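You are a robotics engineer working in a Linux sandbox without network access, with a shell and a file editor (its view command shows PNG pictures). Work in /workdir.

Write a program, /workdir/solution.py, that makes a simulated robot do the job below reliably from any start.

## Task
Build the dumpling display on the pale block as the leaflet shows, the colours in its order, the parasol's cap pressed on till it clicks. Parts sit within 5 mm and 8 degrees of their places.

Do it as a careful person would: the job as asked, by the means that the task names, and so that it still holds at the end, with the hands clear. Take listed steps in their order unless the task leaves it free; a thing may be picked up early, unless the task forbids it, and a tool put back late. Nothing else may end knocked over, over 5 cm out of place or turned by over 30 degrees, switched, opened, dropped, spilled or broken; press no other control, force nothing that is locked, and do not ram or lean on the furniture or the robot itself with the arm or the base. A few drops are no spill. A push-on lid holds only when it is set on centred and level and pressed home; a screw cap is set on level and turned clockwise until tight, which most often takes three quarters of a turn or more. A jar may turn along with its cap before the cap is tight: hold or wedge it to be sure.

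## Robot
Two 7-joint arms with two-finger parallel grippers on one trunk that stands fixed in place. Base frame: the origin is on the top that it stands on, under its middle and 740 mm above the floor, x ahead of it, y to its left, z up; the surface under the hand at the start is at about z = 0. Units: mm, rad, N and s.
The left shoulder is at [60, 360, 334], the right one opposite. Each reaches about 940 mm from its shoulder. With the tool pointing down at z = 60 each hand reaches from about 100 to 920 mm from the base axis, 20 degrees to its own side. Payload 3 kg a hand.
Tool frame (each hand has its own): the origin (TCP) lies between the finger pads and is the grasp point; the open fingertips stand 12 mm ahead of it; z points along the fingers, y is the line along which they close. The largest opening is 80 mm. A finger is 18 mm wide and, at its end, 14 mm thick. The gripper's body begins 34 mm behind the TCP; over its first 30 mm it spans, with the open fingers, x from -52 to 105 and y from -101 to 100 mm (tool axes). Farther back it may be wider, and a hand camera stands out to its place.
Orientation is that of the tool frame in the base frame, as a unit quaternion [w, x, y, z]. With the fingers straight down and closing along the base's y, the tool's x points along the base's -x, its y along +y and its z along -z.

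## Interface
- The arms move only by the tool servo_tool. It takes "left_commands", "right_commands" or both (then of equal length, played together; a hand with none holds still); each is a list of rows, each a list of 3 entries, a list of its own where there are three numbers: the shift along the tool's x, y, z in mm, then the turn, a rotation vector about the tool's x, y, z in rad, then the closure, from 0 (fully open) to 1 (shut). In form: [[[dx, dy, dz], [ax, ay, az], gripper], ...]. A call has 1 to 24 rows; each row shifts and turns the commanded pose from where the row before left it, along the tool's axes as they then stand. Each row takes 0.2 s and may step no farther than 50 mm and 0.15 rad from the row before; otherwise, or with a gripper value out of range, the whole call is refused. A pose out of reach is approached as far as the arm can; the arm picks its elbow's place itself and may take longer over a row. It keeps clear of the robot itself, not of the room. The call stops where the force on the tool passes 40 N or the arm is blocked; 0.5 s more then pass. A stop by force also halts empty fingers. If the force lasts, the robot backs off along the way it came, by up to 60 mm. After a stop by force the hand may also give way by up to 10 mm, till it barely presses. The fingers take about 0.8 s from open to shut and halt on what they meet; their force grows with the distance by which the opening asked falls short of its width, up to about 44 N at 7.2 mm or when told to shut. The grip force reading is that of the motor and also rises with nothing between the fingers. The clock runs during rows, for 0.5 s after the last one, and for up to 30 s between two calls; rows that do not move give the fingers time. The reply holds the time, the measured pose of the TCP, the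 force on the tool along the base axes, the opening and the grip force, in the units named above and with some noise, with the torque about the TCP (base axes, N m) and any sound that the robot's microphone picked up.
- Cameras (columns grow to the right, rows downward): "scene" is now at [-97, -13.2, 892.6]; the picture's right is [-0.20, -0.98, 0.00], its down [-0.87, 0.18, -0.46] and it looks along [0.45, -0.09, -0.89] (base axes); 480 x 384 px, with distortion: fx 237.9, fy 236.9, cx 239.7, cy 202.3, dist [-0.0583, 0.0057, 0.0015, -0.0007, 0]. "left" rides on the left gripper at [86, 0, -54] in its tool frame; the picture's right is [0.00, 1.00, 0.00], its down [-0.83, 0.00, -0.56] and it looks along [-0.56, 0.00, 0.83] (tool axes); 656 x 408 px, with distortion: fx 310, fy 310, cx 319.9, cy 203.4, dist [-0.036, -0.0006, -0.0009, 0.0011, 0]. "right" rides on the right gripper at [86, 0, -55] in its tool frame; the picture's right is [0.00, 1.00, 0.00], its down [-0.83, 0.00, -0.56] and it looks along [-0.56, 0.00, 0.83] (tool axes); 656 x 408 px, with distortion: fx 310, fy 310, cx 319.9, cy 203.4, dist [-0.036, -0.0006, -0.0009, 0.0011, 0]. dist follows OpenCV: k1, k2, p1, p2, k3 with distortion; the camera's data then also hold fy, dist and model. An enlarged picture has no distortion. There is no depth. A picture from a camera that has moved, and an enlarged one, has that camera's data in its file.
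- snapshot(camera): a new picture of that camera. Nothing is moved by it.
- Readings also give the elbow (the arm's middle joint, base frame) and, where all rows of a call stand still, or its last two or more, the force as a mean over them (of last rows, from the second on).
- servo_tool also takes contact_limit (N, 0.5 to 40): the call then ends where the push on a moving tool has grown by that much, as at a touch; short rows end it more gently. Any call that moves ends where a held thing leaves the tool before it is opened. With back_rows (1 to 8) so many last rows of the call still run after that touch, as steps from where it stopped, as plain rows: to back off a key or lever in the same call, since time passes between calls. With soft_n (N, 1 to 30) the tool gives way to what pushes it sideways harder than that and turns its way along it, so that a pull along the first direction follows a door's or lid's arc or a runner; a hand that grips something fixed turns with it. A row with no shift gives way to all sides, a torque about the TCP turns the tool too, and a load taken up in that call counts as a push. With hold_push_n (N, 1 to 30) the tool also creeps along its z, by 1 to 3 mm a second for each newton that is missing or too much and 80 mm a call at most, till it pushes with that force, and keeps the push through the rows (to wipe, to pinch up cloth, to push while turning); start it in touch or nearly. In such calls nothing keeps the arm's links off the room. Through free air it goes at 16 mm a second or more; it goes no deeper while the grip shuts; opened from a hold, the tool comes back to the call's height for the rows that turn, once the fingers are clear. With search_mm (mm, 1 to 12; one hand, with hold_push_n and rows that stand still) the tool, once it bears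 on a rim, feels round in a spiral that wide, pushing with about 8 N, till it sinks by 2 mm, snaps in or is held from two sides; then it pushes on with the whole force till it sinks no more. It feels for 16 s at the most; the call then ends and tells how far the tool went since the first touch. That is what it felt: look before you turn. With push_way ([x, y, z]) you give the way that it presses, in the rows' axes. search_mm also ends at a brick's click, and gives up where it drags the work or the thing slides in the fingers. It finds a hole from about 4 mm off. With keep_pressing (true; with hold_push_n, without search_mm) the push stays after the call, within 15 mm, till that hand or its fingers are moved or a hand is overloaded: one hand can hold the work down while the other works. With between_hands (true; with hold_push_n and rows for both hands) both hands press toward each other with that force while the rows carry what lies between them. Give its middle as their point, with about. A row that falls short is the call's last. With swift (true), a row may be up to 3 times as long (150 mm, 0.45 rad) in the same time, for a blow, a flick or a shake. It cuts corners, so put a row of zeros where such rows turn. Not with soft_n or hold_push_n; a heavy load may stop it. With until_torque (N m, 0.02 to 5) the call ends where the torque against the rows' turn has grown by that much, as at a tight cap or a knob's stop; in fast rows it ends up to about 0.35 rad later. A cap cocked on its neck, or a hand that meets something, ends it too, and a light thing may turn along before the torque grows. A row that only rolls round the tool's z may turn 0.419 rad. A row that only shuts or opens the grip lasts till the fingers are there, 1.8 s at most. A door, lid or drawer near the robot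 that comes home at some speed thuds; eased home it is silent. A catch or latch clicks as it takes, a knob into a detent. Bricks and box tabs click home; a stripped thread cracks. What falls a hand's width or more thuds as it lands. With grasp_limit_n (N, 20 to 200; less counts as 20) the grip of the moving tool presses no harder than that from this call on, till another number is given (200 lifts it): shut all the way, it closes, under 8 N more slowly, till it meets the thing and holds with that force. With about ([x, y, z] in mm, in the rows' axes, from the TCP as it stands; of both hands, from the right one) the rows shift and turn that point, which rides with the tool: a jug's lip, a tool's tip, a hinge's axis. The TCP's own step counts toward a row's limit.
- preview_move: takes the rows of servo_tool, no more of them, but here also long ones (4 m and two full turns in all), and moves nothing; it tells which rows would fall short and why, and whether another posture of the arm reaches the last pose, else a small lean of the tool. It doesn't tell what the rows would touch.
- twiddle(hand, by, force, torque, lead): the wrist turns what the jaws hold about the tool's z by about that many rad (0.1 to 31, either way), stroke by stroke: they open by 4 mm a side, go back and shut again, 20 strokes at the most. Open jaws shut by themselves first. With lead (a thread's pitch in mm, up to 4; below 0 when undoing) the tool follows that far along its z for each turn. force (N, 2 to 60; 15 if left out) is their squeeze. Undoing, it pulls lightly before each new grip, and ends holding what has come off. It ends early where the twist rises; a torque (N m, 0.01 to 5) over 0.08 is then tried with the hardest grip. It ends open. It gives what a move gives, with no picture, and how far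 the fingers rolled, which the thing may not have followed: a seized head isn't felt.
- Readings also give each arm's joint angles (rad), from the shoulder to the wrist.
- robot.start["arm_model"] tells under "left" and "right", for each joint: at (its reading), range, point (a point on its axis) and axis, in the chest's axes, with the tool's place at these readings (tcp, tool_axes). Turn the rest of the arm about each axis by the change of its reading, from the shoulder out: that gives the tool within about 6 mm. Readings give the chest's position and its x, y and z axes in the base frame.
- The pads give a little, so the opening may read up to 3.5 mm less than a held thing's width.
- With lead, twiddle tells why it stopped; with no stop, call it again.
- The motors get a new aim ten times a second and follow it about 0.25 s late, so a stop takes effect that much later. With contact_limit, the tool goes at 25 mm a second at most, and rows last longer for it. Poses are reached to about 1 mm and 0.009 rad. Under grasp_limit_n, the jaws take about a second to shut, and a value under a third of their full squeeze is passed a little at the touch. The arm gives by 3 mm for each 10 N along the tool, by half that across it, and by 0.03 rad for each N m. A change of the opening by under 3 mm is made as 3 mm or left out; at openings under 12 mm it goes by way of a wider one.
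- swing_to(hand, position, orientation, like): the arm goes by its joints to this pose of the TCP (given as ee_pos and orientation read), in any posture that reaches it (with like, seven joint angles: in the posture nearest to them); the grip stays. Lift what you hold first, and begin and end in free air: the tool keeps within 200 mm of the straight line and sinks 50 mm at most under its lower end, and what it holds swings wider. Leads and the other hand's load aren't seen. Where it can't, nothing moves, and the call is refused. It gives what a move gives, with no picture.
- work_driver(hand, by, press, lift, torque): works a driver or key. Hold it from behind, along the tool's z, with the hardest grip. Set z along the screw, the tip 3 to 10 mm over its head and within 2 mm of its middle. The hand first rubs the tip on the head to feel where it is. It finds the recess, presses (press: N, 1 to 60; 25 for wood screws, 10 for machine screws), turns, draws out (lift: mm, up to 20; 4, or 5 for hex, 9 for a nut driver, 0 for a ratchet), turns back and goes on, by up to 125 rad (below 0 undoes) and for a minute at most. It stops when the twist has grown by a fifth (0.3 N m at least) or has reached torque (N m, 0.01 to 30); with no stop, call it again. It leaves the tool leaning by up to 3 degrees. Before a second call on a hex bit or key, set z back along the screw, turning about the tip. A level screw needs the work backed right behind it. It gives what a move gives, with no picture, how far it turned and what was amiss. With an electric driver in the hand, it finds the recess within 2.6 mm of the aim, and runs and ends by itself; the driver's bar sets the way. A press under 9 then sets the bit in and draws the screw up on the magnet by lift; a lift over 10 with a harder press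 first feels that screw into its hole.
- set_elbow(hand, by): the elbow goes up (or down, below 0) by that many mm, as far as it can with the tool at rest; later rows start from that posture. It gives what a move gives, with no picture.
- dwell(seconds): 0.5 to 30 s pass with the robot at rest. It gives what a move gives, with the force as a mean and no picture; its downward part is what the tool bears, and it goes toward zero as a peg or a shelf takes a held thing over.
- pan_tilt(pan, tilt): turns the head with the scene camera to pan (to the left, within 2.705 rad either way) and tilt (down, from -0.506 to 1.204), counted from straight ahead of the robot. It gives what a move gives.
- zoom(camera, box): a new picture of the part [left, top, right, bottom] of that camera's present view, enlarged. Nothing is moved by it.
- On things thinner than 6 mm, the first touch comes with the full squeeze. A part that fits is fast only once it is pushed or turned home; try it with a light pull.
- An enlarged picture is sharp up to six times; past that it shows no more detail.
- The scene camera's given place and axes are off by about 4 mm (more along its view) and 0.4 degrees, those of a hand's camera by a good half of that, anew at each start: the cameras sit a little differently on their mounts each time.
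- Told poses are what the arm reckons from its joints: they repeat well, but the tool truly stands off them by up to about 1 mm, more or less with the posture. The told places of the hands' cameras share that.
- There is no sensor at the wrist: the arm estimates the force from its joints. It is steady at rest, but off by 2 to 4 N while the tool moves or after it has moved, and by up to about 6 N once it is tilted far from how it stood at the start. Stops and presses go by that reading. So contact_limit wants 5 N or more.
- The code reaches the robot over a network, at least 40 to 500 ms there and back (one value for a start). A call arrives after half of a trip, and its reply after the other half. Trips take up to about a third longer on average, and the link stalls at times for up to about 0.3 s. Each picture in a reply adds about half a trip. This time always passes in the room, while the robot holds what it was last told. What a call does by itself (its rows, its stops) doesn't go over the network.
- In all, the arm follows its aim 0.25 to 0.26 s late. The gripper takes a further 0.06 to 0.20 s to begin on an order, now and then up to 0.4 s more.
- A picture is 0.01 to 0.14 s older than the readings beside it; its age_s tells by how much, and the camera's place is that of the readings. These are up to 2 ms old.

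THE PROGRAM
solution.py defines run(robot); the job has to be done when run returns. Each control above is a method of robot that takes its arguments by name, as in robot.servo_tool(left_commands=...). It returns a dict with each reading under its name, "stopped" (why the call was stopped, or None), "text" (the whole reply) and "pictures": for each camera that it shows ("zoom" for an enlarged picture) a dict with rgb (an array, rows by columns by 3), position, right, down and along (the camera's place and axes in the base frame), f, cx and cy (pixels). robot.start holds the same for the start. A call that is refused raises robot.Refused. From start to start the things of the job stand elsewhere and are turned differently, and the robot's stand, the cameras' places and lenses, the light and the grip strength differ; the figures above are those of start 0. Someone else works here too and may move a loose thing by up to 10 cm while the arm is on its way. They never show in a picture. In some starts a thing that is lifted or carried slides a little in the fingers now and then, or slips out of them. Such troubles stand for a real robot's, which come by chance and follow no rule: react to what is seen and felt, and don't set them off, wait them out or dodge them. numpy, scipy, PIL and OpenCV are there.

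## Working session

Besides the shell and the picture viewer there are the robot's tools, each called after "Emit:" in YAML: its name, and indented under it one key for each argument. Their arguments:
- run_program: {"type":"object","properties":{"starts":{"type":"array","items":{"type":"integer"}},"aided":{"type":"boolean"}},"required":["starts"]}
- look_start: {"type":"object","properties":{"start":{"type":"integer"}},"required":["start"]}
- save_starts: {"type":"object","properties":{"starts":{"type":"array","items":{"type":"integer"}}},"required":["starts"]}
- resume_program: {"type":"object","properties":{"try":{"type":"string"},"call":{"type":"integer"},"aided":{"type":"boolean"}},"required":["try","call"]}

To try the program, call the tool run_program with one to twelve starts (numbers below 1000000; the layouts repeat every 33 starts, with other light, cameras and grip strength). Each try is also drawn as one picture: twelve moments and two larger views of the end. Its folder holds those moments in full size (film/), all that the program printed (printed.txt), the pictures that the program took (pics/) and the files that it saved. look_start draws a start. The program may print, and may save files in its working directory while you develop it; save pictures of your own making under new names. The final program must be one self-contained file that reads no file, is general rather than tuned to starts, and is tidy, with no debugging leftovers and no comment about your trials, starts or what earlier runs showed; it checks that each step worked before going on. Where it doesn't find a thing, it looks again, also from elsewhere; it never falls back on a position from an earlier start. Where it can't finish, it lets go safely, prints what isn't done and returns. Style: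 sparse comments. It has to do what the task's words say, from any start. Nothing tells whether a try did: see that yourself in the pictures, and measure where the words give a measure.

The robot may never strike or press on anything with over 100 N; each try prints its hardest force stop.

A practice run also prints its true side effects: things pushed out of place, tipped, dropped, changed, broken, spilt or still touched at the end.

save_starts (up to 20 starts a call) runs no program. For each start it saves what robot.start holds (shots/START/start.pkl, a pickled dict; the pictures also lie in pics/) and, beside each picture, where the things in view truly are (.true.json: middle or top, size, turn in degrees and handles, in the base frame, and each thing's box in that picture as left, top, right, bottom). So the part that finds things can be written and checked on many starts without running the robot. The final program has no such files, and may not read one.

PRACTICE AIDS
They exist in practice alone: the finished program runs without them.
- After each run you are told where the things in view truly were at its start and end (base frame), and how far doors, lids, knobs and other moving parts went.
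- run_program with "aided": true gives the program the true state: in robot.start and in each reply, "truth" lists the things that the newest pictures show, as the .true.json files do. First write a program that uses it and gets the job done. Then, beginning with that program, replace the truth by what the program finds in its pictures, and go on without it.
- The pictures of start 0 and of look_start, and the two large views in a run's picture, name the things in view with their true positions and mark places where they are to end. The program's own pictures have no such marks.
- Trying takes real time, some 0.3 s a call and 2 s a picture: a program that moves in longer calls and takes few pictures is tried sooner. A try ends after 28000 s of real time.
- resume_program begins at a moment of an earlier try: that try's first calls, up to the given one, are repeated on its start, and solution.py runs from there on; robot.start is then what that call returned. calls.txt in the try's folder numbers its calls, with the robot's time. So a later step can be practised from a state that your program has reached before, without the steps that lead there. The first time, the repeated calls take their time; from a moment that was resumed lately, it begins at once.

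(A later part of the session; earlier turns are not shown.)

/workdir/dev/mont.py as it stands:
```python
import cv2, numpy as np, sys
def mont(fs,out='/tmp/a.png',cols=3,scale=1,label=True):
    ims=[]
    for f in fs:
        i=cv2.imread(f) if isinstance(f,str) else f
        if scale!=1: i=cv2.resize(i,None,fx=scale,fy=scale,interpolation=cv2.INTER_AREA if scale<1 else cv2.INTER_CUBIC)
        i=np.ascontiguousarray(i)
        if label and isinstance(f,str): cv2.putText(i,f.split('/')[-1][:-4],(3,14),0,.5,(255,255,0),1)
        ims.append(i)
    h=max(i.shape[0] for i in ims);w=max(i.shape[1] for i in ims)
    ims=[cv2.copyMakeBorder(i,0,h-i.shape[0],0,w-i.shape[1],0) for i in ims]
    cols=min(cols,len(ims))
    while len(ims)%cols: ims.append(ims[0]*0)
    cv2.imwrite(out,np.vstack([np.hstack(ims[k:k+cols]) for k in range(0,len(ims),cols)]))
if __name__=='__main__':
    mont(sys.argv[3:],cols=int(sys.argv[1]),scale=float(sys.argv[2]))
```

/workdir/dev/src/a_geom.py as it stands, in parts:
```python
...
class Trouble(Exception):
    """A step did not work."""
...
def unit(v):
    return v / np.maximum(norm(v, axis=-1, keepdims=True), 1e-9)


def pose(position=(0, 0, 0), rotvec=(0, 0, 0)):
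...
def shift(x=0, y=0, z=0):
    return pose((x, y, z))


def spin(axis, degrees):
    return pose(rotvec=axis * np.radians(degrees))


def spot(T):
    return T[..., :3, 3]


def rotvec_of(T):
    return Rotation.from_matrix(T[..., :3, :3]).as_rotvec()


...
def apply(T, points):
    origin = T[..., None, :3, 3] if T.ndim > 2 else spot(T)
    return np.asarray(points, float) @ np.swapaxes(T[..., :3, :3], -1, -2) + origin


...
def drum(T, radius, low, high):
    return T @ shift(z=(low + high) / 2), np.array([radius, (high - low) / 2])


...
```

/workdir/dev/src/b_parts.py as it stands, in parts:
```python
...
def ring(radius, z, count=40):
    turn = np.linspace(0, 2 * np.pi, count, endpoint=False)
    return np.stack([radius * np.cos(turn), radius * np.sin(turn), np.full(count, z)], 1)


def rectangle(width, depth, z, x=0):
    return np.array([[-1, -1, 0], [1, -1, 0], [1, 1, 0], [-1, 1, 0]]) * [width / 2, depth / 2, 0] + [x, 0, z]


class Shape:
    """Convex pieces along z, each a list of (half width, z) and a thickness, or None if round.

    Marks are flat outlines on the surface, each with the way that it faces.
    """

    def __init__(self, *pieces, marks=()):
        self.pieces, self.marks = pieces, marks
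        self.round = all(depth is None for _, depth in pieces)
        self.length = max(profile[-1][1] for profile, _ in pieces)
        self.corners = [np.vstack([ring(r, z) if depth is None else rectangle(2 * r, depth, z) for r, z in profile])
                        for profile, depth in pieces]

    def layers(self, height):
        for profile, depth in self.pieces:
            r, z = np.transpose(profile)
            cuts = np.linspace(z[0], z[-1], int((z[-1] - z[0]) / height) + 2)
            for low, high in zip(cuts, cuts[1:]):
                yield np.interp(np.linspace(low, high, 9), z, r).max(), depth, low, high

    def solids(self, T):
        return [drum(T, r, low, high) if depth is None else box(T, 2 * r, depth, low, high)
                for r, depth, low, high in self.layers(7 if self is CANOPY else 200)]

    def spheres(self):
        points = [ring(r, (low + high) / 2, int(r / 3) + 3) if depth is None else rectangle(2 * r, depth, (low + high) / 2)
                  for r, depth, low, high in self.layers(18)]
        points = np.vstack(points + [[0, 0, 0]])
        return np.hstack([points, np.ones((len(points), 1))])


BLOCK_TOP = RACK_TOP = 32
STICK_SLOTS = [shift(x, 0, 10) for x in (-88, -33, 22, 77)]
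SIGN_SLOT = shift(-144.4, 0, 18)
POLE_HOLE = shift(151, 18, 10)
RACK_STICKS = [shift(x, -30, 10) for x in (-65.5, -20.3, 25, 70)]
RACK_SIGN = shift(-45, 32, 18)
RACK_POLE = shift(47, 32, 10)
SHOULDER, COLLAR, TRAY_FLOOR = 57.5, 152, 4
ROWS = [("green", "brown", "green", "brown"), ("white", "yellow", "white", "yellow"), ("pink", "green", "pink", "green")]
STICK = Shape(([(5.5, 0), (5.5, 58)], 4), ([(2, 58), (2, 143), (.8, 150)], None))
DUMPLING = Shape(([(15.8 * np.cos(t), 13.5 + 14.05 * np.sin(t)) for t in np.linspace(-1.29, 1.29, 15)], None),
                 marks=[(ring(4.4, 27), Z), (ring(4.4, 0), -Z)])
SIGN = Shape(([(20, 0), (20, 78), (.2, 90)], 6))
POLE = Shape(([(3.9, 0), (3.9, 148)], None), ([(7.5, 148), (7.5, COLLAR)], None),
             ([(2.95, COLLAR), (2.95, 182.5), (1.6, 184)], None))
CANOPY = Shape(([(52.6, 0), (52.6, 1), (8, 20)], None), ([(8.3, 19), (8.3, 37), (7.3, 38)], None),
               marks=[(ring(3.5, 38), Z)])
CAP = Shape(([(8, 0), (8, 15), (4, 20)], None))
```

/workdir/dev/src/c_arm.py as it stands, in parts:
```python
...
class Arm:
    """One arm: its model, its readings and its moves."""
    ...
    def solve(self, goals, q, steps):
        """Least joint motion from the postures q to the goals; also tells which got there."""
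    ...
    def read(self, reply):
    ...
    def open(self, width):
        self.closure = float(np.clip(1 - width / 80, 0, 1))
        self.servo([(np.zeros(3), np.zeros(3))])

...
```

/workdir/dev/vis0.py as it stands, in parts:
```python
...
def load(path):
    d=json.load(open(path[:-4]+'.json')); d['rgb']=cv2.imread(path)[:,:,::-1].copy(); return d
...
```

```bash
cd /workdir/runs/013_start3; head -2 printed.txt | cut -c1-200; python3 - <<'E'
import pickle
s,log=pickle.load(open('log.pkl','rb'))
print({k:v for k,v in log[74][2].items() if 'right' not in k and k!='text'})
E
cd pics; ls *.png | tr '\n' ' '; python3 /workdir/dev/mont.py 3 .95 $(ls *.png | tail -18)
```

```text
1 in18 t 34.3 [360.8  -7.  160.4] w 3.2 F [ 2.  -0.2 -0.4] stopped in row 9 (right hand): the force on the tool changed by as much as was asked; the  []
4 up t 35.2 [361.5  -8.2 166.9] w 3.2 F [ 1.6  0.1 -0.7]  []
{'stopped': "stopped in row 12 (left hand): the force on the tool changed by as much as was asked; the commanded pose now lies on the row's line, as far along as the tool got", 't': 128.6, 'left_ee_pos': [370.7, -243.7, 197.2], 'left_orientation': [0.087, 0.758, -0.101, 0.638], 'left_contact_force': [0.1, 0.5, 0.0], 'left_wrist_torque': [-0.28, -0.16, -0.27], 'left_gripper_width': 14.8, 'left_grip_force': 41.1, 'left_joint angles': [0.969, 0.559, 0.372, 1.993, -2.023, 1.262, -0.648], 'left_elbow': [167.2, 151.0, 560.9], "left joints allow a turn about the tool's z of": [2.967, -2.793], 'chest position': [-0.0, -0.0, 334.2], 'chest axes': [[1.0, 0.0, 0.0], [0.0, 1.0, 0.0], [0.0, 0.0, 1.0]], 'head pan, tilt': [-0.152, 1.059], 'heard': 'snap', 'stopped in row 12 (left hand)': "the force on the tool changed by as much as was asked; the commanded pose now lies on the row's line, as far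 along as the tool got", 'pictures': {}}
040_right.png 041_zoom.png 058_left.png 059_zoom.png 072_right.png 073_zoom.png 082_right.png 083_zoom.png 089_right.png 090_zoom.png 094_right.png 095_zoom.png 104_right.png 105_zoom.png 107_right.png 108_zoom.png 112_right.png 116_right.png 117_zoom.png 122_left.png 123_zoom.png 125_left.png 126_zoom.png 128_left.png 129_zoom.png 132_left.png 133_zoom.png 136_left.png 137_zoom.png 
```

View /tmp/a.png

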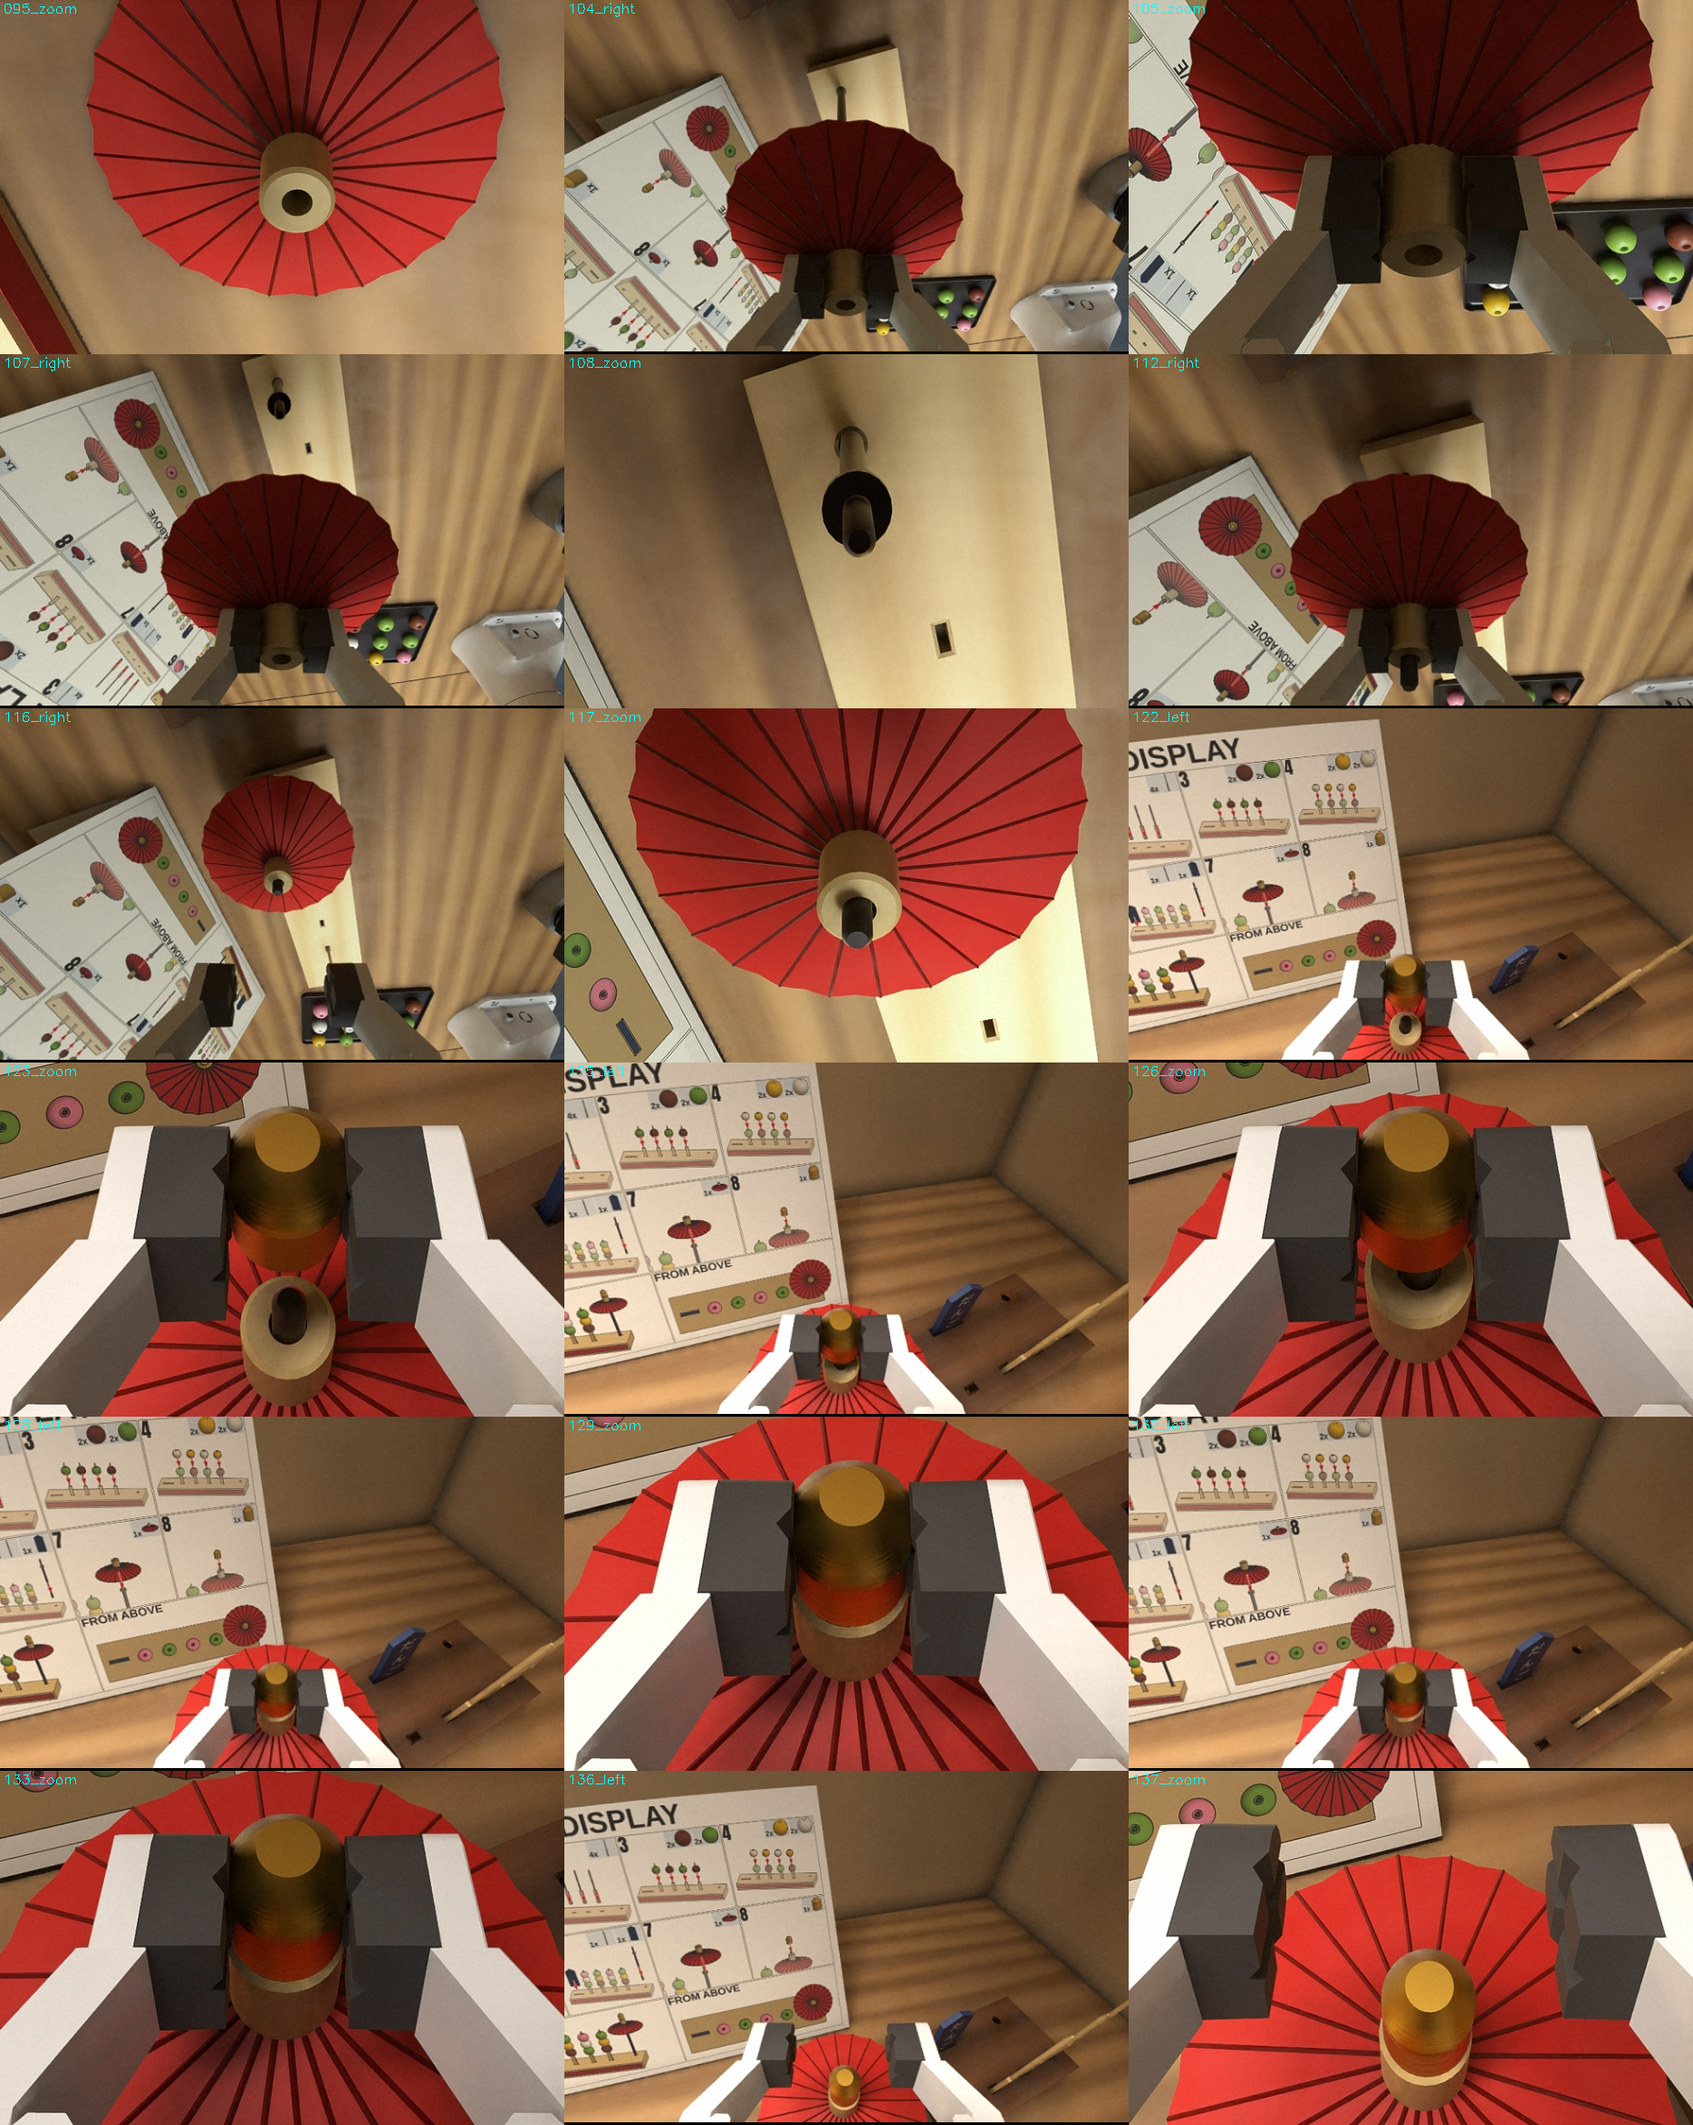

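```bash
cd /workdir/dev/src
python3 - <<'E'
s=open('b_parts.py').read()
i=s.index('class Shape'); j=s.index('BLOCK_TOP')
s=s[:i]+'''class Shape:
    """Convex pieces along z, each a list of (half width, z) and a thickness, or None if round.

    Marks are flat outlines on the surface, each with the way that it faces.
    """

    def __init__(self, *pieces, marks=(), silhouette=True):
        self.pieces, self.marks, self.silhouette = pieces, marks, silhouette
        self.length = max(profile[-1][1] for profile, _ in pieces)
        self.corners = [np.vstack([ring(r, z) if depth is None else rectangle(2 * r, depth, z) for r, z in profile])
                        for profile, depth in pieces]

    def layers(self, height=np.inf):
        for profile, depth in self.pieces:
            r, z = np.transpose(profile)
            cuts = np.linspace(z[0], z[-1], int(max(abs(r[-1] - r[0]) / 11, (z[-1] - z[0]) / height)) + 2)
            for low, high in zip(cuts, cuts[1:]):
                yield np.interp(np.linspace(low, high, 9), z, r).max(), depth, low, high

    def solids(self, T):
        return [drum(T, r, low, high) if depth is None else box(T, 2 * r, depth, low, high)
                for r, depth, low, high in self.layers()]

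    def spheres(self):
        points = np.vstack([ring(r, low, int(r / 3) + 3) if depth is None else rectangle(2 * r, depth, low)
                            for r, depth, low, _ in self.layers(20)])
        return np.hstack([points, np.ones((len(points), 1))])

    def topped(self, other, heights):
        """This shape with the other one threaded on at these heights."""
        return Shape(*self.pieces, *[([(r, z + height) for r, z in profile], depth)
                                     for height in heights for profile, depth in other.pieces],
                     marks=[(mark + Z * height, facing) for height in heights[-1:] for mark, facing in other.marks])


'''+s[j:]
s=s.replace("BLOCK_TOP = RACK_TOP = 32\n","DECK = 32\n").replace("SHOULDER, COLLAR, TRAY_FLOOR = 57.5, 152, 4","SHOULDER, COLLAR, HUB_FOOT, CAP_SEAT, TRAY_FLOOR = 57.5, 152, 16, 174.5, 4")
s=s.replace("CAP = Shape(([(8, 0), (8, 15), (4, 20)], None))\n",'''CAP = Shape(([(8, 0), (8, 15), (4, 20)], None), marks=[(ring(4, 20), Z), (ring(4.4, 0), -Z)])
BLOCK = Shape(([(180, 0), (180, DECK)], 96), silhouette=False, marks=[(mark, Z) for mark in [
    rectangle(360, 96, DECK), rectangle(40.6, 6.6, DECK - 1.6, SIGN_SLOT[0, 3]), ring(4.3, DECK - 11.6) + spot(POLE_HOLE),
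    *[rectangle(11.6, 4.6, DECK - 1.6, slot[0, 3]) for slot in STICK_SLOTS]]])
RACK = Shape(([(90, 0), (90, DECK)], 110), marks=[(rectangle(180, 110, DECK), Z)], silhouette=False)
TRAY = Shape(([(97, 0), (99, 12)], 262))
LEAFLET = Shape(([(97, 0), (2, 265)], 420))
''').replace("marks=[(ring(3.5, 38), Z)])","marks=[(ring(3.5, 38), Z), (ring(8.3, 37), Z)])")
open('b_parts.py','w').write(s)
E
cat > e_vision.py <<'E'
# ---------------------------------------------------------------- vision

CAMERA = shift(86, 0, -54.5) @ spin(Y, -34.2) @ spin(Z, 90)
FINGER_PIECES = [np.array(list(itertools.product((-10.5, 10.5), (0, 16), (-9.5, 13)))),
                 np.array([(x, y, z) for x in (-11.5, 11.5) for y, z in ((7, -8), (17, -8), (14, -27), (28, -27))]),
                 np.array(list(itertools.product((-12, 12), (0, 28), (-36, -26))))]


class View:
    """A picture with its camera, and the fingers that stand in it."""

    def __init__(self, picture, arm=None):
        self.rgb = np.ascontiguousarray(picture["rgb"], np.uint8)
        self.size = np.array(self.rgb.shape[1::-1])
        axes = np.transpose([picture["right"], picture["down"], picture["along"]])
        self.told = pose(picture["position"], Rotation.from_matrix(axes).as_rotvec())
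        self.focal = np.array([picture["f"], picture.get("fy", picture["f"])], float)
        self.middle = np.array([picture["cx"], picture["cy"]], float)
        self.lens = np.array(picture.get("dist", np.zeros(5)), float)
        self.image = cv2.GaussianBlur(self.rgb.astype(np.float32), (0, 0), .7)
        self.logs = np.log(self.image + 6)
        self.slopes = {}
        self.grain = max(.06, float(np.median(np.sqrt(self.tensor(0)[..., [0, 2]].sum(2)))))
        self.arm, self.fingers = arm, []
        if arm:
            self.tool = arm.pose
            self.fingers = [apply(arm.pose, (piece + Y * arm.width / 2) * [1, side, 1])
                            for piece in FINGER_PIECES for side in (1, -1)]
        self.place(arm.mount if arm else np.zeros(6))

    def place(self, mount):
        self.camera = self.told @ pose(mount[:3], mount[3:])
        self.eye = spot(self.camera)

    def project(self, points):
        v = (np.asarray(points, float) - self.eye) @ self.camera[:3, :3]
        depth = np.maximum(v[..., 2], 1)
        x, y = v[..., 0] / depth, v[..., 1] / depth
        r = np.minimum(x * x + y * y, 2.5)
        k1, k2, p1, p2, k3 = self.lens
        gain = 1 + r * (k1 + r * (k2 + r * k3))
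        bent = [x * gain + 2 * p1 * x * y + p2 * (r + 2 * x * x), y * gain + p1 * (r + 2 * y * y) + 2 * p2 * x * y]
        return np.clip(np.stack(bent, -1) * self.focal + self.middle, -2e4, 2e4)

    def sample(self, image, uv):
        flat = np.resize(uv.astype(np.float32), (uv.size // 2000 + 1, 1000, 2))
        values = cv2.remap(image, flat, None, cv2.INTER_LINEAR, borderMode=cv2.BORDER_REPLICATE)
        return values.reshape(-1, *image.shape[2:])[:uv.size // 2].reshape(uv.shape[:-1] + image.shape[2:])

    def hull(self, points):
        return cv2.convexHull(self.project(points).astype(np.float32), returnPoints=False)[:, 0]

    def open_parts(self, pieces=(), margin=2):
        """A map that is 1 where neither the fingers nor these convex pieces are in the way."""
        free = np.ones(self.rgb.shape[:2], np.uint8)
        for piece in [*self.fingers, *pieces]:
            if ((piece - self.eye) @ self.camera[:3, 2]).min() > 5:
                cv2.fillConvexPoly(free, self.project(piece)[self.hull(piece)].round().astype(np.int32), 0)
        free[[0, -1]] = free[:, [0, -1]] = 0
        return cv2.erode(free, np.ones((2 * margin + 1,) * 2, np.uint8)).astype(np.float32)

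    def tensor(self, blur):
        if blur not in self.slopes:
            image = np.sqrt((cv2.GaussianBlur(self.image, (0, 0), blur) if blur else self.image) + 6)
            du, dv = (cv2.Sobel(image, cv2.CV_32F, a, 1 - a) * (1 + blur) / 8 for a in (1, 0))
            self.slopes[blur] = np.stack([(du * du).sum(2), (du * dv).sum(2), (dv * dv).sum(2)], -1)
        return self.slopes[blur]

    def edginess(self, uv, normals, blur):
        """From 0 to 1: how clearly an edge with these normals runs through these pixels."""
        a, b, c = np.moveaxis(self.sample(self.tensor(blur), uv), -1, 0)
        u, v = normals[..., 0], normals[..., 1]
        across = np.maximum(a * u * u + 2 * b * u * v + c * v * v, 0)
        strength = np.maximum(np.sqrt(across) - np.sqrt(np.maximum(a + c - across, 0)), 0)
        return strength / (strength + 3 * self.grain)

    def edges(self, uv, normals, reach):
        """The offset of the best edge along each normal, and how far it is to be trusted."""
        offsets = np.arange(-reach - 1, reach + 1.1, .5)
        lines = uv[:, None] + normals[:, None] * offsets[:, None]
        along = normals[:, None, ::-1] * [1, -1]
        profile = sum(self.sample(self.image, lines + along * k) for k in (-1.5, 0, 1.5)) / 3
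        slope = norm((profile[:, 2:] - profile[:, :-2]) / (2 * np.sqrt(profile.mean(1, keepdims=True) + 6)), axis=2)
        before, here, after = slope[:, :-2], slope[:, 1:-1], slope[:, 2:]
        offsets = offsets[2:-2]
        merit = here * ((here >= before) & (here > after))
        pick = np.arange(len(uv)), np.argmax(np.sqrt(merit) * np.exp(-.7 * (offsets / reach) ** 2), 1)
        shifted = (before - after)[pick] / np.minimum((before - 2 * here + after)[pick], -1e-6) / 4
        return offsets[pick[1]] + np.clip(shifted, -.5, .5), merit[pick] ** 2 / (merit[pick] ** 2 + (2 * self.grain) ** 2)


class Outline:
    """Points, in a shape's own frame, on those of its edges that a view shows."""

    def __init__(self, view, shape, T, free):
        self.view = view
        hulls = [corners[view.hull(apply(T, corners))] for corners in shape.corners if shape.silhouette]
        eye = apply(inv(T), view.eye)
        loops = hulls + [mark for mark, facing in shape.marks if unit(eye - mark.mean(0)) @ facing > .15]
        flat = [view.project(apply(T, loop)) for loop in loops]
        rows = []
        for k, (loop, uv) in enumerate(zip(loops, flat)):
            sides = np.roll(loop, -1, 0) - loop
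            run = np.r_[0, np.cumsum(np.minimum(norm(np.roll(uv, -1, 0) - uv, axis=1), 900))]
            at = np.interp(np.arange(1.5, run[-1], max(3, run[-1] / 240)), run, np.arange(len(run)))
            points = loop[at.astype(int)] + sides[at.astype(int)] * (at % 1)[:, None]
            pixels = view.project(apply(T, points))
            shown = view.sample(free, pixels) > .5
            for j in range(len(hulls) * (k < len(hulls))):
                if j != k:
                    border = flat[j].astype(np.float32)
                    shown &= np.array([cv2.pointPolygonTest(border, tuple(p), True) < -1 for p in pixels], bool)
            rows.append(np.c_[points, unit(sides[at.astype(int)]), np.full(len(at), k < len(hulls))][shown])
        rows = np.vstack(rows + [np.zeros((0, 7))])
        self.points, self.outer = rows[:, :3], rows[:, 6]
        self.pixels = self.seen_at(T)
        self.normals = unit(view.project(apply(T, self.points + .05 * rows[:, 3:6])) - self.pixels)[:, ::-1] * [1, -1]
        kind = (np.arctan2(*self.normals.T) / np.pi * 4).round().astype(int) % 8 + 8 * self.outer.astype(int)
        self.weights = np.bincount(kind, minlength=16)[kind] ** -.5

    def seen_at(self, T):
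        return self.view.project(apply(T, self.points))

    def slide(self, T):
        return ((self.seen_at(T) - self.pixels) * self.normals).sum(-1)


def robust_step(slopes, offsets, trust, so_far, reach):
    """Least squares in units of the prior's spread, paying ever less heed to stray edges."""
    step = np.zeros(slopes.shape[1])
    for scale in np.geomspace(reach, max(.6, reach / 4), 5):
        weighted = slopes.T * trust / (1 + ((offsets - slopes @ step) / scale) ** 2) ** 2
        step = np.linalg.solve(weighted @ slopes + np.eye(len(step)), weighted @ offsets - so_far)
    return step


def locate(view, shape, guess, spread, frame=None, behind=()):
    """Fits a shape to the edges in a view; gives its pose and the share of its outline that was found.

    spread: how far the guess may be off (shift, then turn in rad) along the axes of frame.
    """
    frame = guess if frame is None else frame
    spread, local = np.array(spread, float), inv(frame) @ guess
    free = view.open_parts(behind)

    def moved(x):
        return frame @ pose(x[..., :3] * spread[:3], x[..., 3:6] * spread[3:]) @ local

    def refine(x):
        x = np.r_[x, 0]
        for reach in (3, 2, 1.5):
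            line = Outline(view, shape, moved(x), free)
            if len(line.points) < 8:
                return guess, 0., -1
            offsets, trust = view.edges(line.pixels, line.normals, reach)
            slopes = np.c_[line.slide(moved(x + .01 * np.eye(7)[:6])).T * 100, line.outer * .5]
            offsets = offsets - slopes[:, 6] * x[6]
            step = robust_step(slopes, offsets, trust, x, reach)
            x = x + step
        support = np.average(trust * np.exp(-.5 * ((offsets - slopes @ step) / .7) ** 2), weights=line.weights)
        return moved(x), support, support - .004 * x @ x

    line = Outline(view, shape, guess, free)
    if len(line.points) < 8:
        return guess, 0.
    some = np.linspace(0, len(line.points) - 1, min(110, len(line.points))).astype(int)
    rng = np.random.default_rng(0)
    tries = rng.normal(size=(2500, 6)) * 1.3 * (spread > 0)
    for blur, scatter in ((2, .2), (1, .07), (0, 0)):
        pixels = view.project(apply(moved(tries), line.points[some]))
        merit = np.average(view.edginess(pixels, line.normals[some], blur), 1, line.weights[some])
        order = np.argsort(.004 * (tries ** 2).sum(1) - merit)[:200]
        apart = cdist(*[pixels[order].reshape(len(order), -1)] * 2) > (1.5 + blur) * np.sqrt(len(some))
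        best = [0]
        for i in range(len(order)):
            if len(best) < 3 + 4 * blur and apart[i, best].all():
                best.append(i)
        tries = tries[order[best]]
        if scatter:
            tries = np.vstack([tries, (tries + rng.normal(size=(90, 1, 6)) * scatter * (spread > 0)).reshape(-1, 6)])
    return max((refine(x) for x in tries), key=lambda fit: fit[2])[:2]


def calibrate(views, block):
    """Finds how the hand cameras sit on their mounts, and the block, from several views of it."""
    arms = list(dict.fromkeys(view.arm for view in views))
    spread = np.r_[10, 10, .5, .05, np.tile([3, 3, 3, .005, .005, .005], len(arms))]

    def arrange(x):
        x = x * spread
        for arm, mount in zip(arms, x[4:].reshape(-1, 6)):
            arm.mount = mount
        for view in views:
            view.place(view.arm.mount)
        return block @ pose(x[:3], Z * x[3])

    arrange(np.zeros(len(spread)))
    fits = [locate(view, BLOCK, block, (8, 8, 3, .004, .004, .015)) for view in views]
    fits = [(view, Outline(view, BLOCK, T, view.open_parts())) for view, (T, support) in zip(views, fits) if support > .4]
    if any(sum(view.arm is arm for view, _ in fits) < 2 for arm in arms):
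        raise Trouble("the hand cameras do not see the block")
    x = np.zeros(len(spread))
    for reach in (30, 10, 4, 2, 1.5):
        found = [view.edges(line.pixels, line.normals, 1.5) for view, line in fits]

        def slides(x):
            T = arrange(x)
            return np.concatenate([line.slide(T) for _, line in fits])

        now = slides(x)
        slopes = np.transpose([slides(x + .01 * e) - now for e in np.eye(len(x))]) * 100
        offsets, trust = np.hstack(found)
        x = x + robust_step(slopes, offsets - now, trust * .1, x, reach)
    return arrange(x)


E
cd /workdir
cat > dev/lib.py <<'E'
import sys,glob,pickle,time,json,types
sys.path.insert(0,'/workdir/dev')
for f in sorted(glob.glob('/workdir/dev/src/[a-z]_*.py')): exec(compile(open(f).read(),f,'exec'))
from mont import mont
np.set_printoptions(precision=2,suppress=True,linewidth=170)
class Rb:
    def __init__(s,start): s.start=start
def views_of(run,start=None):
    s,log=pickle.load(open(glob.glob(f'/workdir/runs/{run:03d}_*/log.pkl')[0],'rb'))[:2]
    arms={k:Arm(Rb(s),k) for k in('left','right')}; V={}
    for i,(n,k,r,t) in enumerate(log):
        if isinstance(r,str): continue
        if 'left_ee_pos' in r:
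            for a in arms.values(): a.read(r)
        for c,p in r['pictures'].items():
            V[i+1]=(dict(p,rgb=cv2.imdecode(p['rgb'],1)),k.get('camera'),{k:(a.pose,a.width) for k,a in arms.items()},c)
    def get(i):
        p,cam,st,c=V[i]; a=arms.get(cam)
        if a: a.pose,a.width=st[cam]
        return View(p,a)
    return get,V,arms,log
def show(v,items,k=2,box=None,gamma=.7,mask=False):
    im=(255*(v.rgb[:,:,::-1]/255.)**gamma).astype(np.uint8)
    if mask: im[v.open_parts()<.5]//=2
    im=cv2.resize(im,None,fx=k,fy=k,interpolation=cv2.INTER_CUBIC); U=[]
    for sh,T in items:
        l=Outline(v,sh,T,v.open_parts()); U.append(l.pixels)
        for u in l.pixels: cv2.circle(im,tuple(np.round((u+.5)*k-.5).astype(int)),1 if k>1 else 0,(0,255,0),-1)
    if box=='auto':
        U=np.vstack(U); 
        if not len(U): return im
        box=[*np.maximum(U.min(0)-25,0),*(U.max(0)+25)]
    if box is not None: b=(np.array(box)*k).astype(int); im=im[b[1]:b[3],b[0]:b[2]]
    return im
def six(T): return np.r_[spot(T),np.degrees(rotvec_of(T))]
E
cat > /tmp/v.py <<'E'
exec(open('dev/lib.py').read())
get,V,arms,log=views_of(12)
print({i:(v[1],v[3]) for i,v in V.items() if v[3]!='zoom'}.keys())
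block=shift(360,-95)@spin(Z,-90); rack=shift(415,-437)@spin(Z,-81)
t=time.time(); B=calibrate([get(i) for i in (11,23,26,40,44,77,82,85,99,123)],block); print(time.time()-t,six(B),arms['left'].mount*[1,1,1,57,57,57],arms['right'].mount*[1,1,1,57,57,57])
pickle.dump({k:a.mount for k,a in arms.items()},open('/tmp/mount3.pkl','wb'))
ims=[]
v=get(11); t=time.time(); T,s=locate(v,RACK,rack,(5,5,.3,0,0,.04)); print(time.time()-t,six(T),s); it=[(RACK,T)]
for sh,g in [*[(STICK,k) for k in RACK_STICKS],(SIGN,RACK_SIGN),(POLE,RACK_POLE)]:
    P,s=locate(v,sh,T@g,(1,1,.3,.025,.02,.01)); print(six(inv(T)@P),s); it.append((sh,P))
ims.append(show(v,it,mask=True))
v=get(26); P,s=locate(v,STICK,v.tool@shift(z=131)@spin(Y,180)@spin(Z,90),(2,.5,2,.006,.04,.01),v.tool); print(six(inv(v.tool)@P),s); Bq,s=locate(v,BLOCK,B,(2,2,.3,0,0,.004)); print(six(Bq),s); ims.append(show(v,[(STICK,P),(BLOCK,Bq)]))
for i,n in((85,0),(130,2)):
    v=get(i); Bq,s=locate(v,BLOCK,B,(2,2,.3,0,0,.004)); print(six(Bq),s); sh=STICK.topped(DUMPLING,[SHOULDER+27*k for k in range(n)])
    P,s=locate(v,sh,Bq@STICK_SLOTS[0],(.4,.4,.4,.015,.015,.01)); print(six(inv(Bq)@P),s)
    H,s=locate(v,DUMPLING,v.tool@shift(z=17.5)@spin(Y,180),(2,.5,2,.01,.05,0),v.tool); print(six(inv(v.tool)@H@spin(Y,180)),s); ims.append(show(v,[(sh,P),(DUMPLING,H)]))
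mont(ims,cols=2,scale=.75)
E
python3 /tmp/v.py
```

```text
dict_keys([2, 4, 6, 11, 20, 23, 26, 33, 36, 40, 44, 50, 53, 56, 63, 66, 70, 77, 82, 85, 89, 91, 94, 98, 103, 106, 113, 115, 118, 122, 127, 130, 137, 139])Traceback (most recent call last):
  File "/tmp/v.py", line 5, in <module>
    t=time.time(); B=calibrate([get(i) for i in (11,23,26,40,44,77,82,85,99,123)],block); print(time.time()-t,six(B),arms['left'].mount*[1,1,1,57,57,57],arms['right'].mount*[1,1,1,57,57,57])
                                ~~~^^^
  File "<string>", line 18, in get
KeyError: 99
```

```bash
cd /workdir; sed -i 's/85,99,123/85,103,122/' /tmp/v.py; python3 /tmp/v.py
```

```text
dict_keys([2, 4, 6, 11, 20, 23, 26, 33, 36, 40, 44, 50, 53, 56, 63, 66, 70, 77, 82, 85, 89, 91, 94, 98, 103, 106, 113, 115, 118, 122, 127, 130, 137, 139])
2.548748016357422 [361.41 -94.32  -0.01  -0.    -0.   -90.06] [ 0.59 -1.05 -0.27 -0.17 -0.05 -0.02] [-1.47 -2.05 -2.08 -0.16 -0.12  0.16]
0.15111446380615234 [ 416.2  -435.91   -0.54    0.      0.    -81.53] 0.7923391177817648
[-64.78 -30.66   9.97   1.4   -0.1    0.01] 0.6050653357062719
[-20.   -30.45   9.98   2.14   0.16   0.  ] 0.6631392411722677
[ 24.89 -30.36   9.98   2.29   0.14  -0.  ] 0.6981099594890541
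[ 69.87 -30.2    9.98   2.27   0.3   -0.02] 0.5366799634481715
[-44.44  32.02  18.     0.23  -0.25  -0.04] 0.6938835880995183
[47.16 31.78  9.99 -0.01  0.03  0.  ] 0.8537397468014705
[ -6.26   0.69 130.16 126.2  126.17   2.41] 0.9343537855803821
[361.43 -94.12   0.15  -0.    -0.   -90.07] 0.8973439570964921
[361.53 -93.79  -0.4   -0.    -0.   -90.03] 0.8507046119532408
[-87.79   0.01   9.99   0.12  -0.04   0.01] 0.7587511337767633
[ 1.34  0.96 17.5   0.02  1.77  0.  ] 0.5315840079553797
[362.01 -94.37   0.     0.     0.   -89.98] 0.8532497754097942
[-87.95   0.06  10.03  -0.23   0.04   0.  ] 0.5950842289539343
[ 1.99  0.68 19.53  0.    2.25 -0.  ] 0.51374429374931
```

View /tmp/a.png

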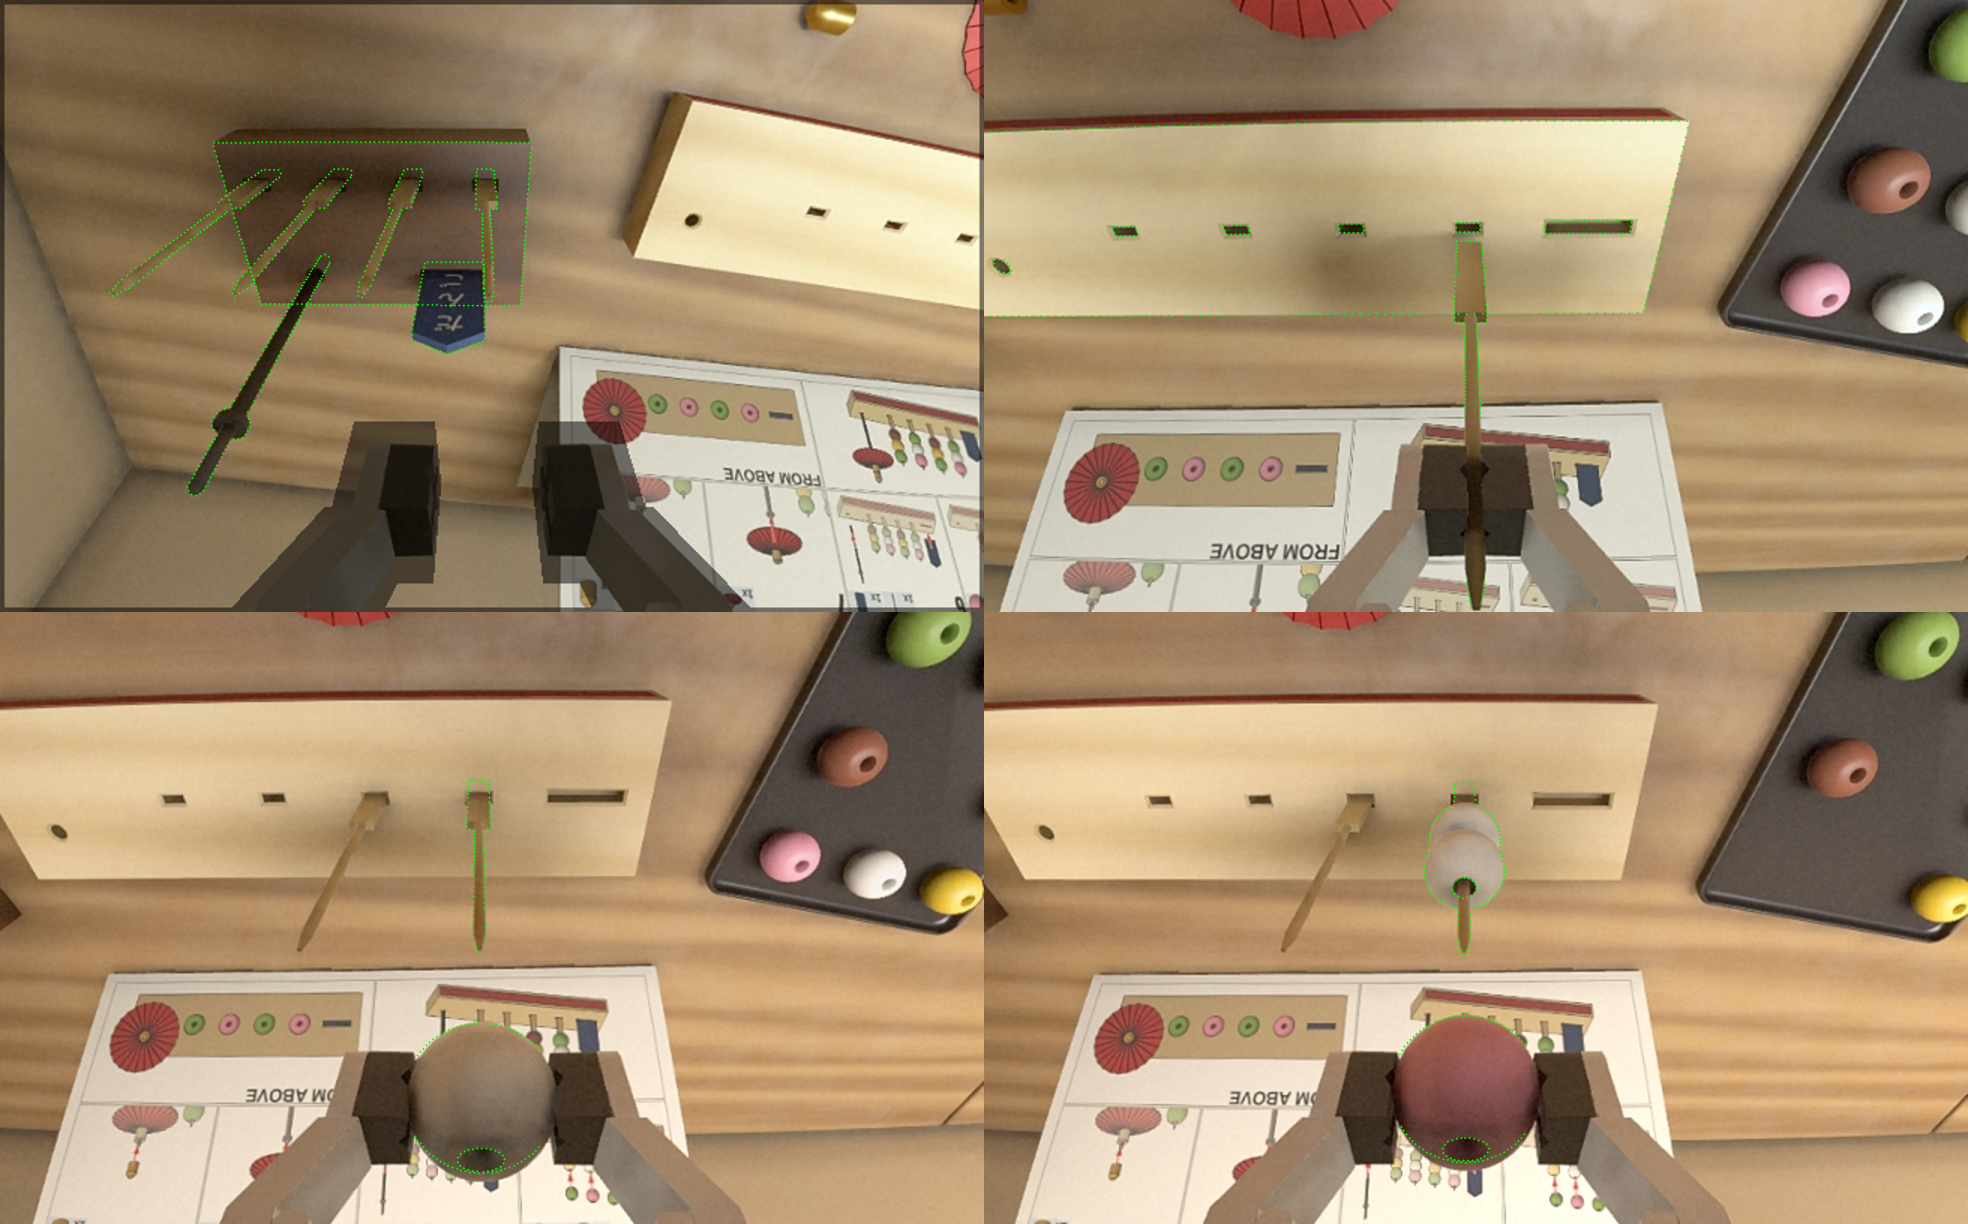

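```bash
cd /workdir; python3 - <<'E'
s=open('dev/src/e_vision.py').read()
s=s.replace("(-10.5, 10.5), (0, 16), (-9.5, 13)","(-9.5, 9.5), (0, 15), (-8, 11)")
s=s.replace("def __init__(self, view, shape, T, free):","def __init__(self, view, shape, T, free, floor=-np.inf):")
s=s.replace("shown = view.sample(free, pixels) > .5","shown = (view.sample(free, pixels) > .5) & (apply(T, points)[:, 2] > floor)")
s=s.replace("frame=None, behind=()):","frame=None, behind=(), floor=-np.inf):").replace("Outline(view, shape, moved(x), free)","Outline(view, shape, moved(x), free, floor)").replace("Outline(view, shape, guess, free)","Outline(view, shape, guess, free, floor)")
open('dev/src/e_vision.py','w').write(s)
E
cat > /tmp/v.py <<'E'
exec(open('dev/lib.py').read())
get,V,arms,log=views_of(12); g2,V2,a2,log2=views_of(13)
print({i:v[1] for i,v in V2.items() if v[3]!='zoom'})
block=shift(360,-95)@spin(Z,-90); rack=shift(415,-437)@spin(Z,-81)
def old(run,i):
    l=pickle.load(open(f'runs/{run}_start3/log.pkl','rb'))[i]; a=arms[l['side']]; a.read(l['r']); return View(l['pic'],a)
B=calibrate([old('007',i) for i in (0,2,4,6,8)]+[get(i) for i in (85,77)]+[old('009',i) for i in (7,10)],block); print(six(B),arms['left'].mount*[1,1,1,57,57,57],arms['right'].mount*[1,1,1,57,57,57])
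for k in arms: a2[k].mount=arms[k].mount
pickle.dump({k:a.mount for k,a in arms.items()},open('/tmp/mount3.pkl','wb'))
ims=[]
def one(v,sh,g,sp,fr=None,ref=np.eye(4),k=1.5):
    P,s=locate(v,sh,g,sp,fr); print(six(inv(ref)@P),round(s,2)); ims.append(cv2.resize(show(v,[(sh,P)],k=3,gamma=.55),None,fx=1/3,fy=1/3,interpolation=cv2.INTER_AREA)); return P
one(old('009',13),DUMPLING,shift(354,257,4),(3,3,1,0,0,0))
one(old('009',15),DUMPLING,shift(354,257,4),(3,3,.1,0,0,0))
v=get(86); one(v,DUMPLING,v.tool@shift(z=17.5)@spin(Y,180),(2,.5,2,.01,.05,0),v.tool,v.tool@spin(Y,180))
Z2=[i for i,v in V2.items() if v[3]=='zoom']; print(Z2)
v=g2(Z2[1]); one(v,CAP,shift(260,-209,8)@spin(Z,-91)@spin(Y,90)@shift(z=-10),(3,3,.2,0,0,.1),shift(260,-209,8))
v=g2(Z2[2]); one(v,POLE,rack@RACK_POLE,(1,1,1,.02,.02,0))
v=g2(Z2[3]); one(v,POLE,block@POLE_HOLE@shift(z=40),(1,1,1,.02,.02,0))
v=g2(Z2[5]); one(v,CANOPY,shift(230,-71),(3,3,.3,0,0,0))
v=g2(Z2[6]); one(v,CANOPY,v.tool@shift(z=33.4)@spin(Y,180),(2,.5,2,.01,.03,0),v.tool,v.tool@spin(Y,180))
v=g2(Z2[8]); one(v,POLE.topped(CANOPY,[COLLAR-HUB_FOOT]),block@POLE_HOLE,(.5,.5,.5,.02,.02,0))
v=g2(Z2[9]); one(v,POLE.topped(CANOPY,[COLLAR-HUB_FOOT]),block@POLE_HOLE,(.5,.5,.5,.02,.02,0))
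one(v,CAP,block@POLE_HOLE@shift(z=162+45),(2,2,1,.03,.03,0))
v=g2(Z2[-1]); one(v,CAP,block@POLE_HOLE@shift(z=CAP_SEAT),(2,2,.3,.01,.01,0))
mont(ims,cols=3)
E
python3 /tmp/v.py
```

```text
{2: 'right', 16: 'left', 27: 'right', 36: 'right', 42: 'right', 46: 'right', 55: 'right', 58: 'right', 62: 'right', 65: 'right', 70: 'left', 73: 'left', 76: 'left', 79: 'left', 83: 'left'}
[360.52 -94.65   0.52   0.     0.   -89.98] [-0.3  -0.23 -2.47  0.02  0.08 -0.06] [-1.12 -1.93 -2.77 -0.04 -0.19  0.04]
[355.25 257.74   4.52   0.     0.     0.  ] 0.81
[354.68 255.46   4.01   0.     0.     0.  ] 0.46
[ -1.84   0.72 -15.27   0.14   1.21  -0.  ] 0.51
[3, 17, 28, 37, 43, 47, 56, 59, 66, 71, 74, 77, 80, 84]
[ 260.38 -197.61    8.1    69.79   68.96  -69.79] 0.79
[ 454.26 -477.96    9.35   -0.34    0.06  -81.  ] 0.96
[ 377.   -243.86   50.8     0.54    0.32  -90.  ] 0.99
[229.28 -69.04   0.3    0.     0.     0.  ] 0.32
[  0.41   0.64 -31.44  -0.33  -1.57  -0.  ] 0.43
[ 377.65 -245.04   11.6     0.35    0.09  -90.  ] 0.43
[ 378.32 -246.12   11.8     0.68   -0.43  -90.  ] 0.45
[ 380.21 -247.06  218.44   -1.58    3.31  -89.97] 0.4
[ 377.17 -247.98  184.68    0.12    0.12  -90.  ] 0.96
```

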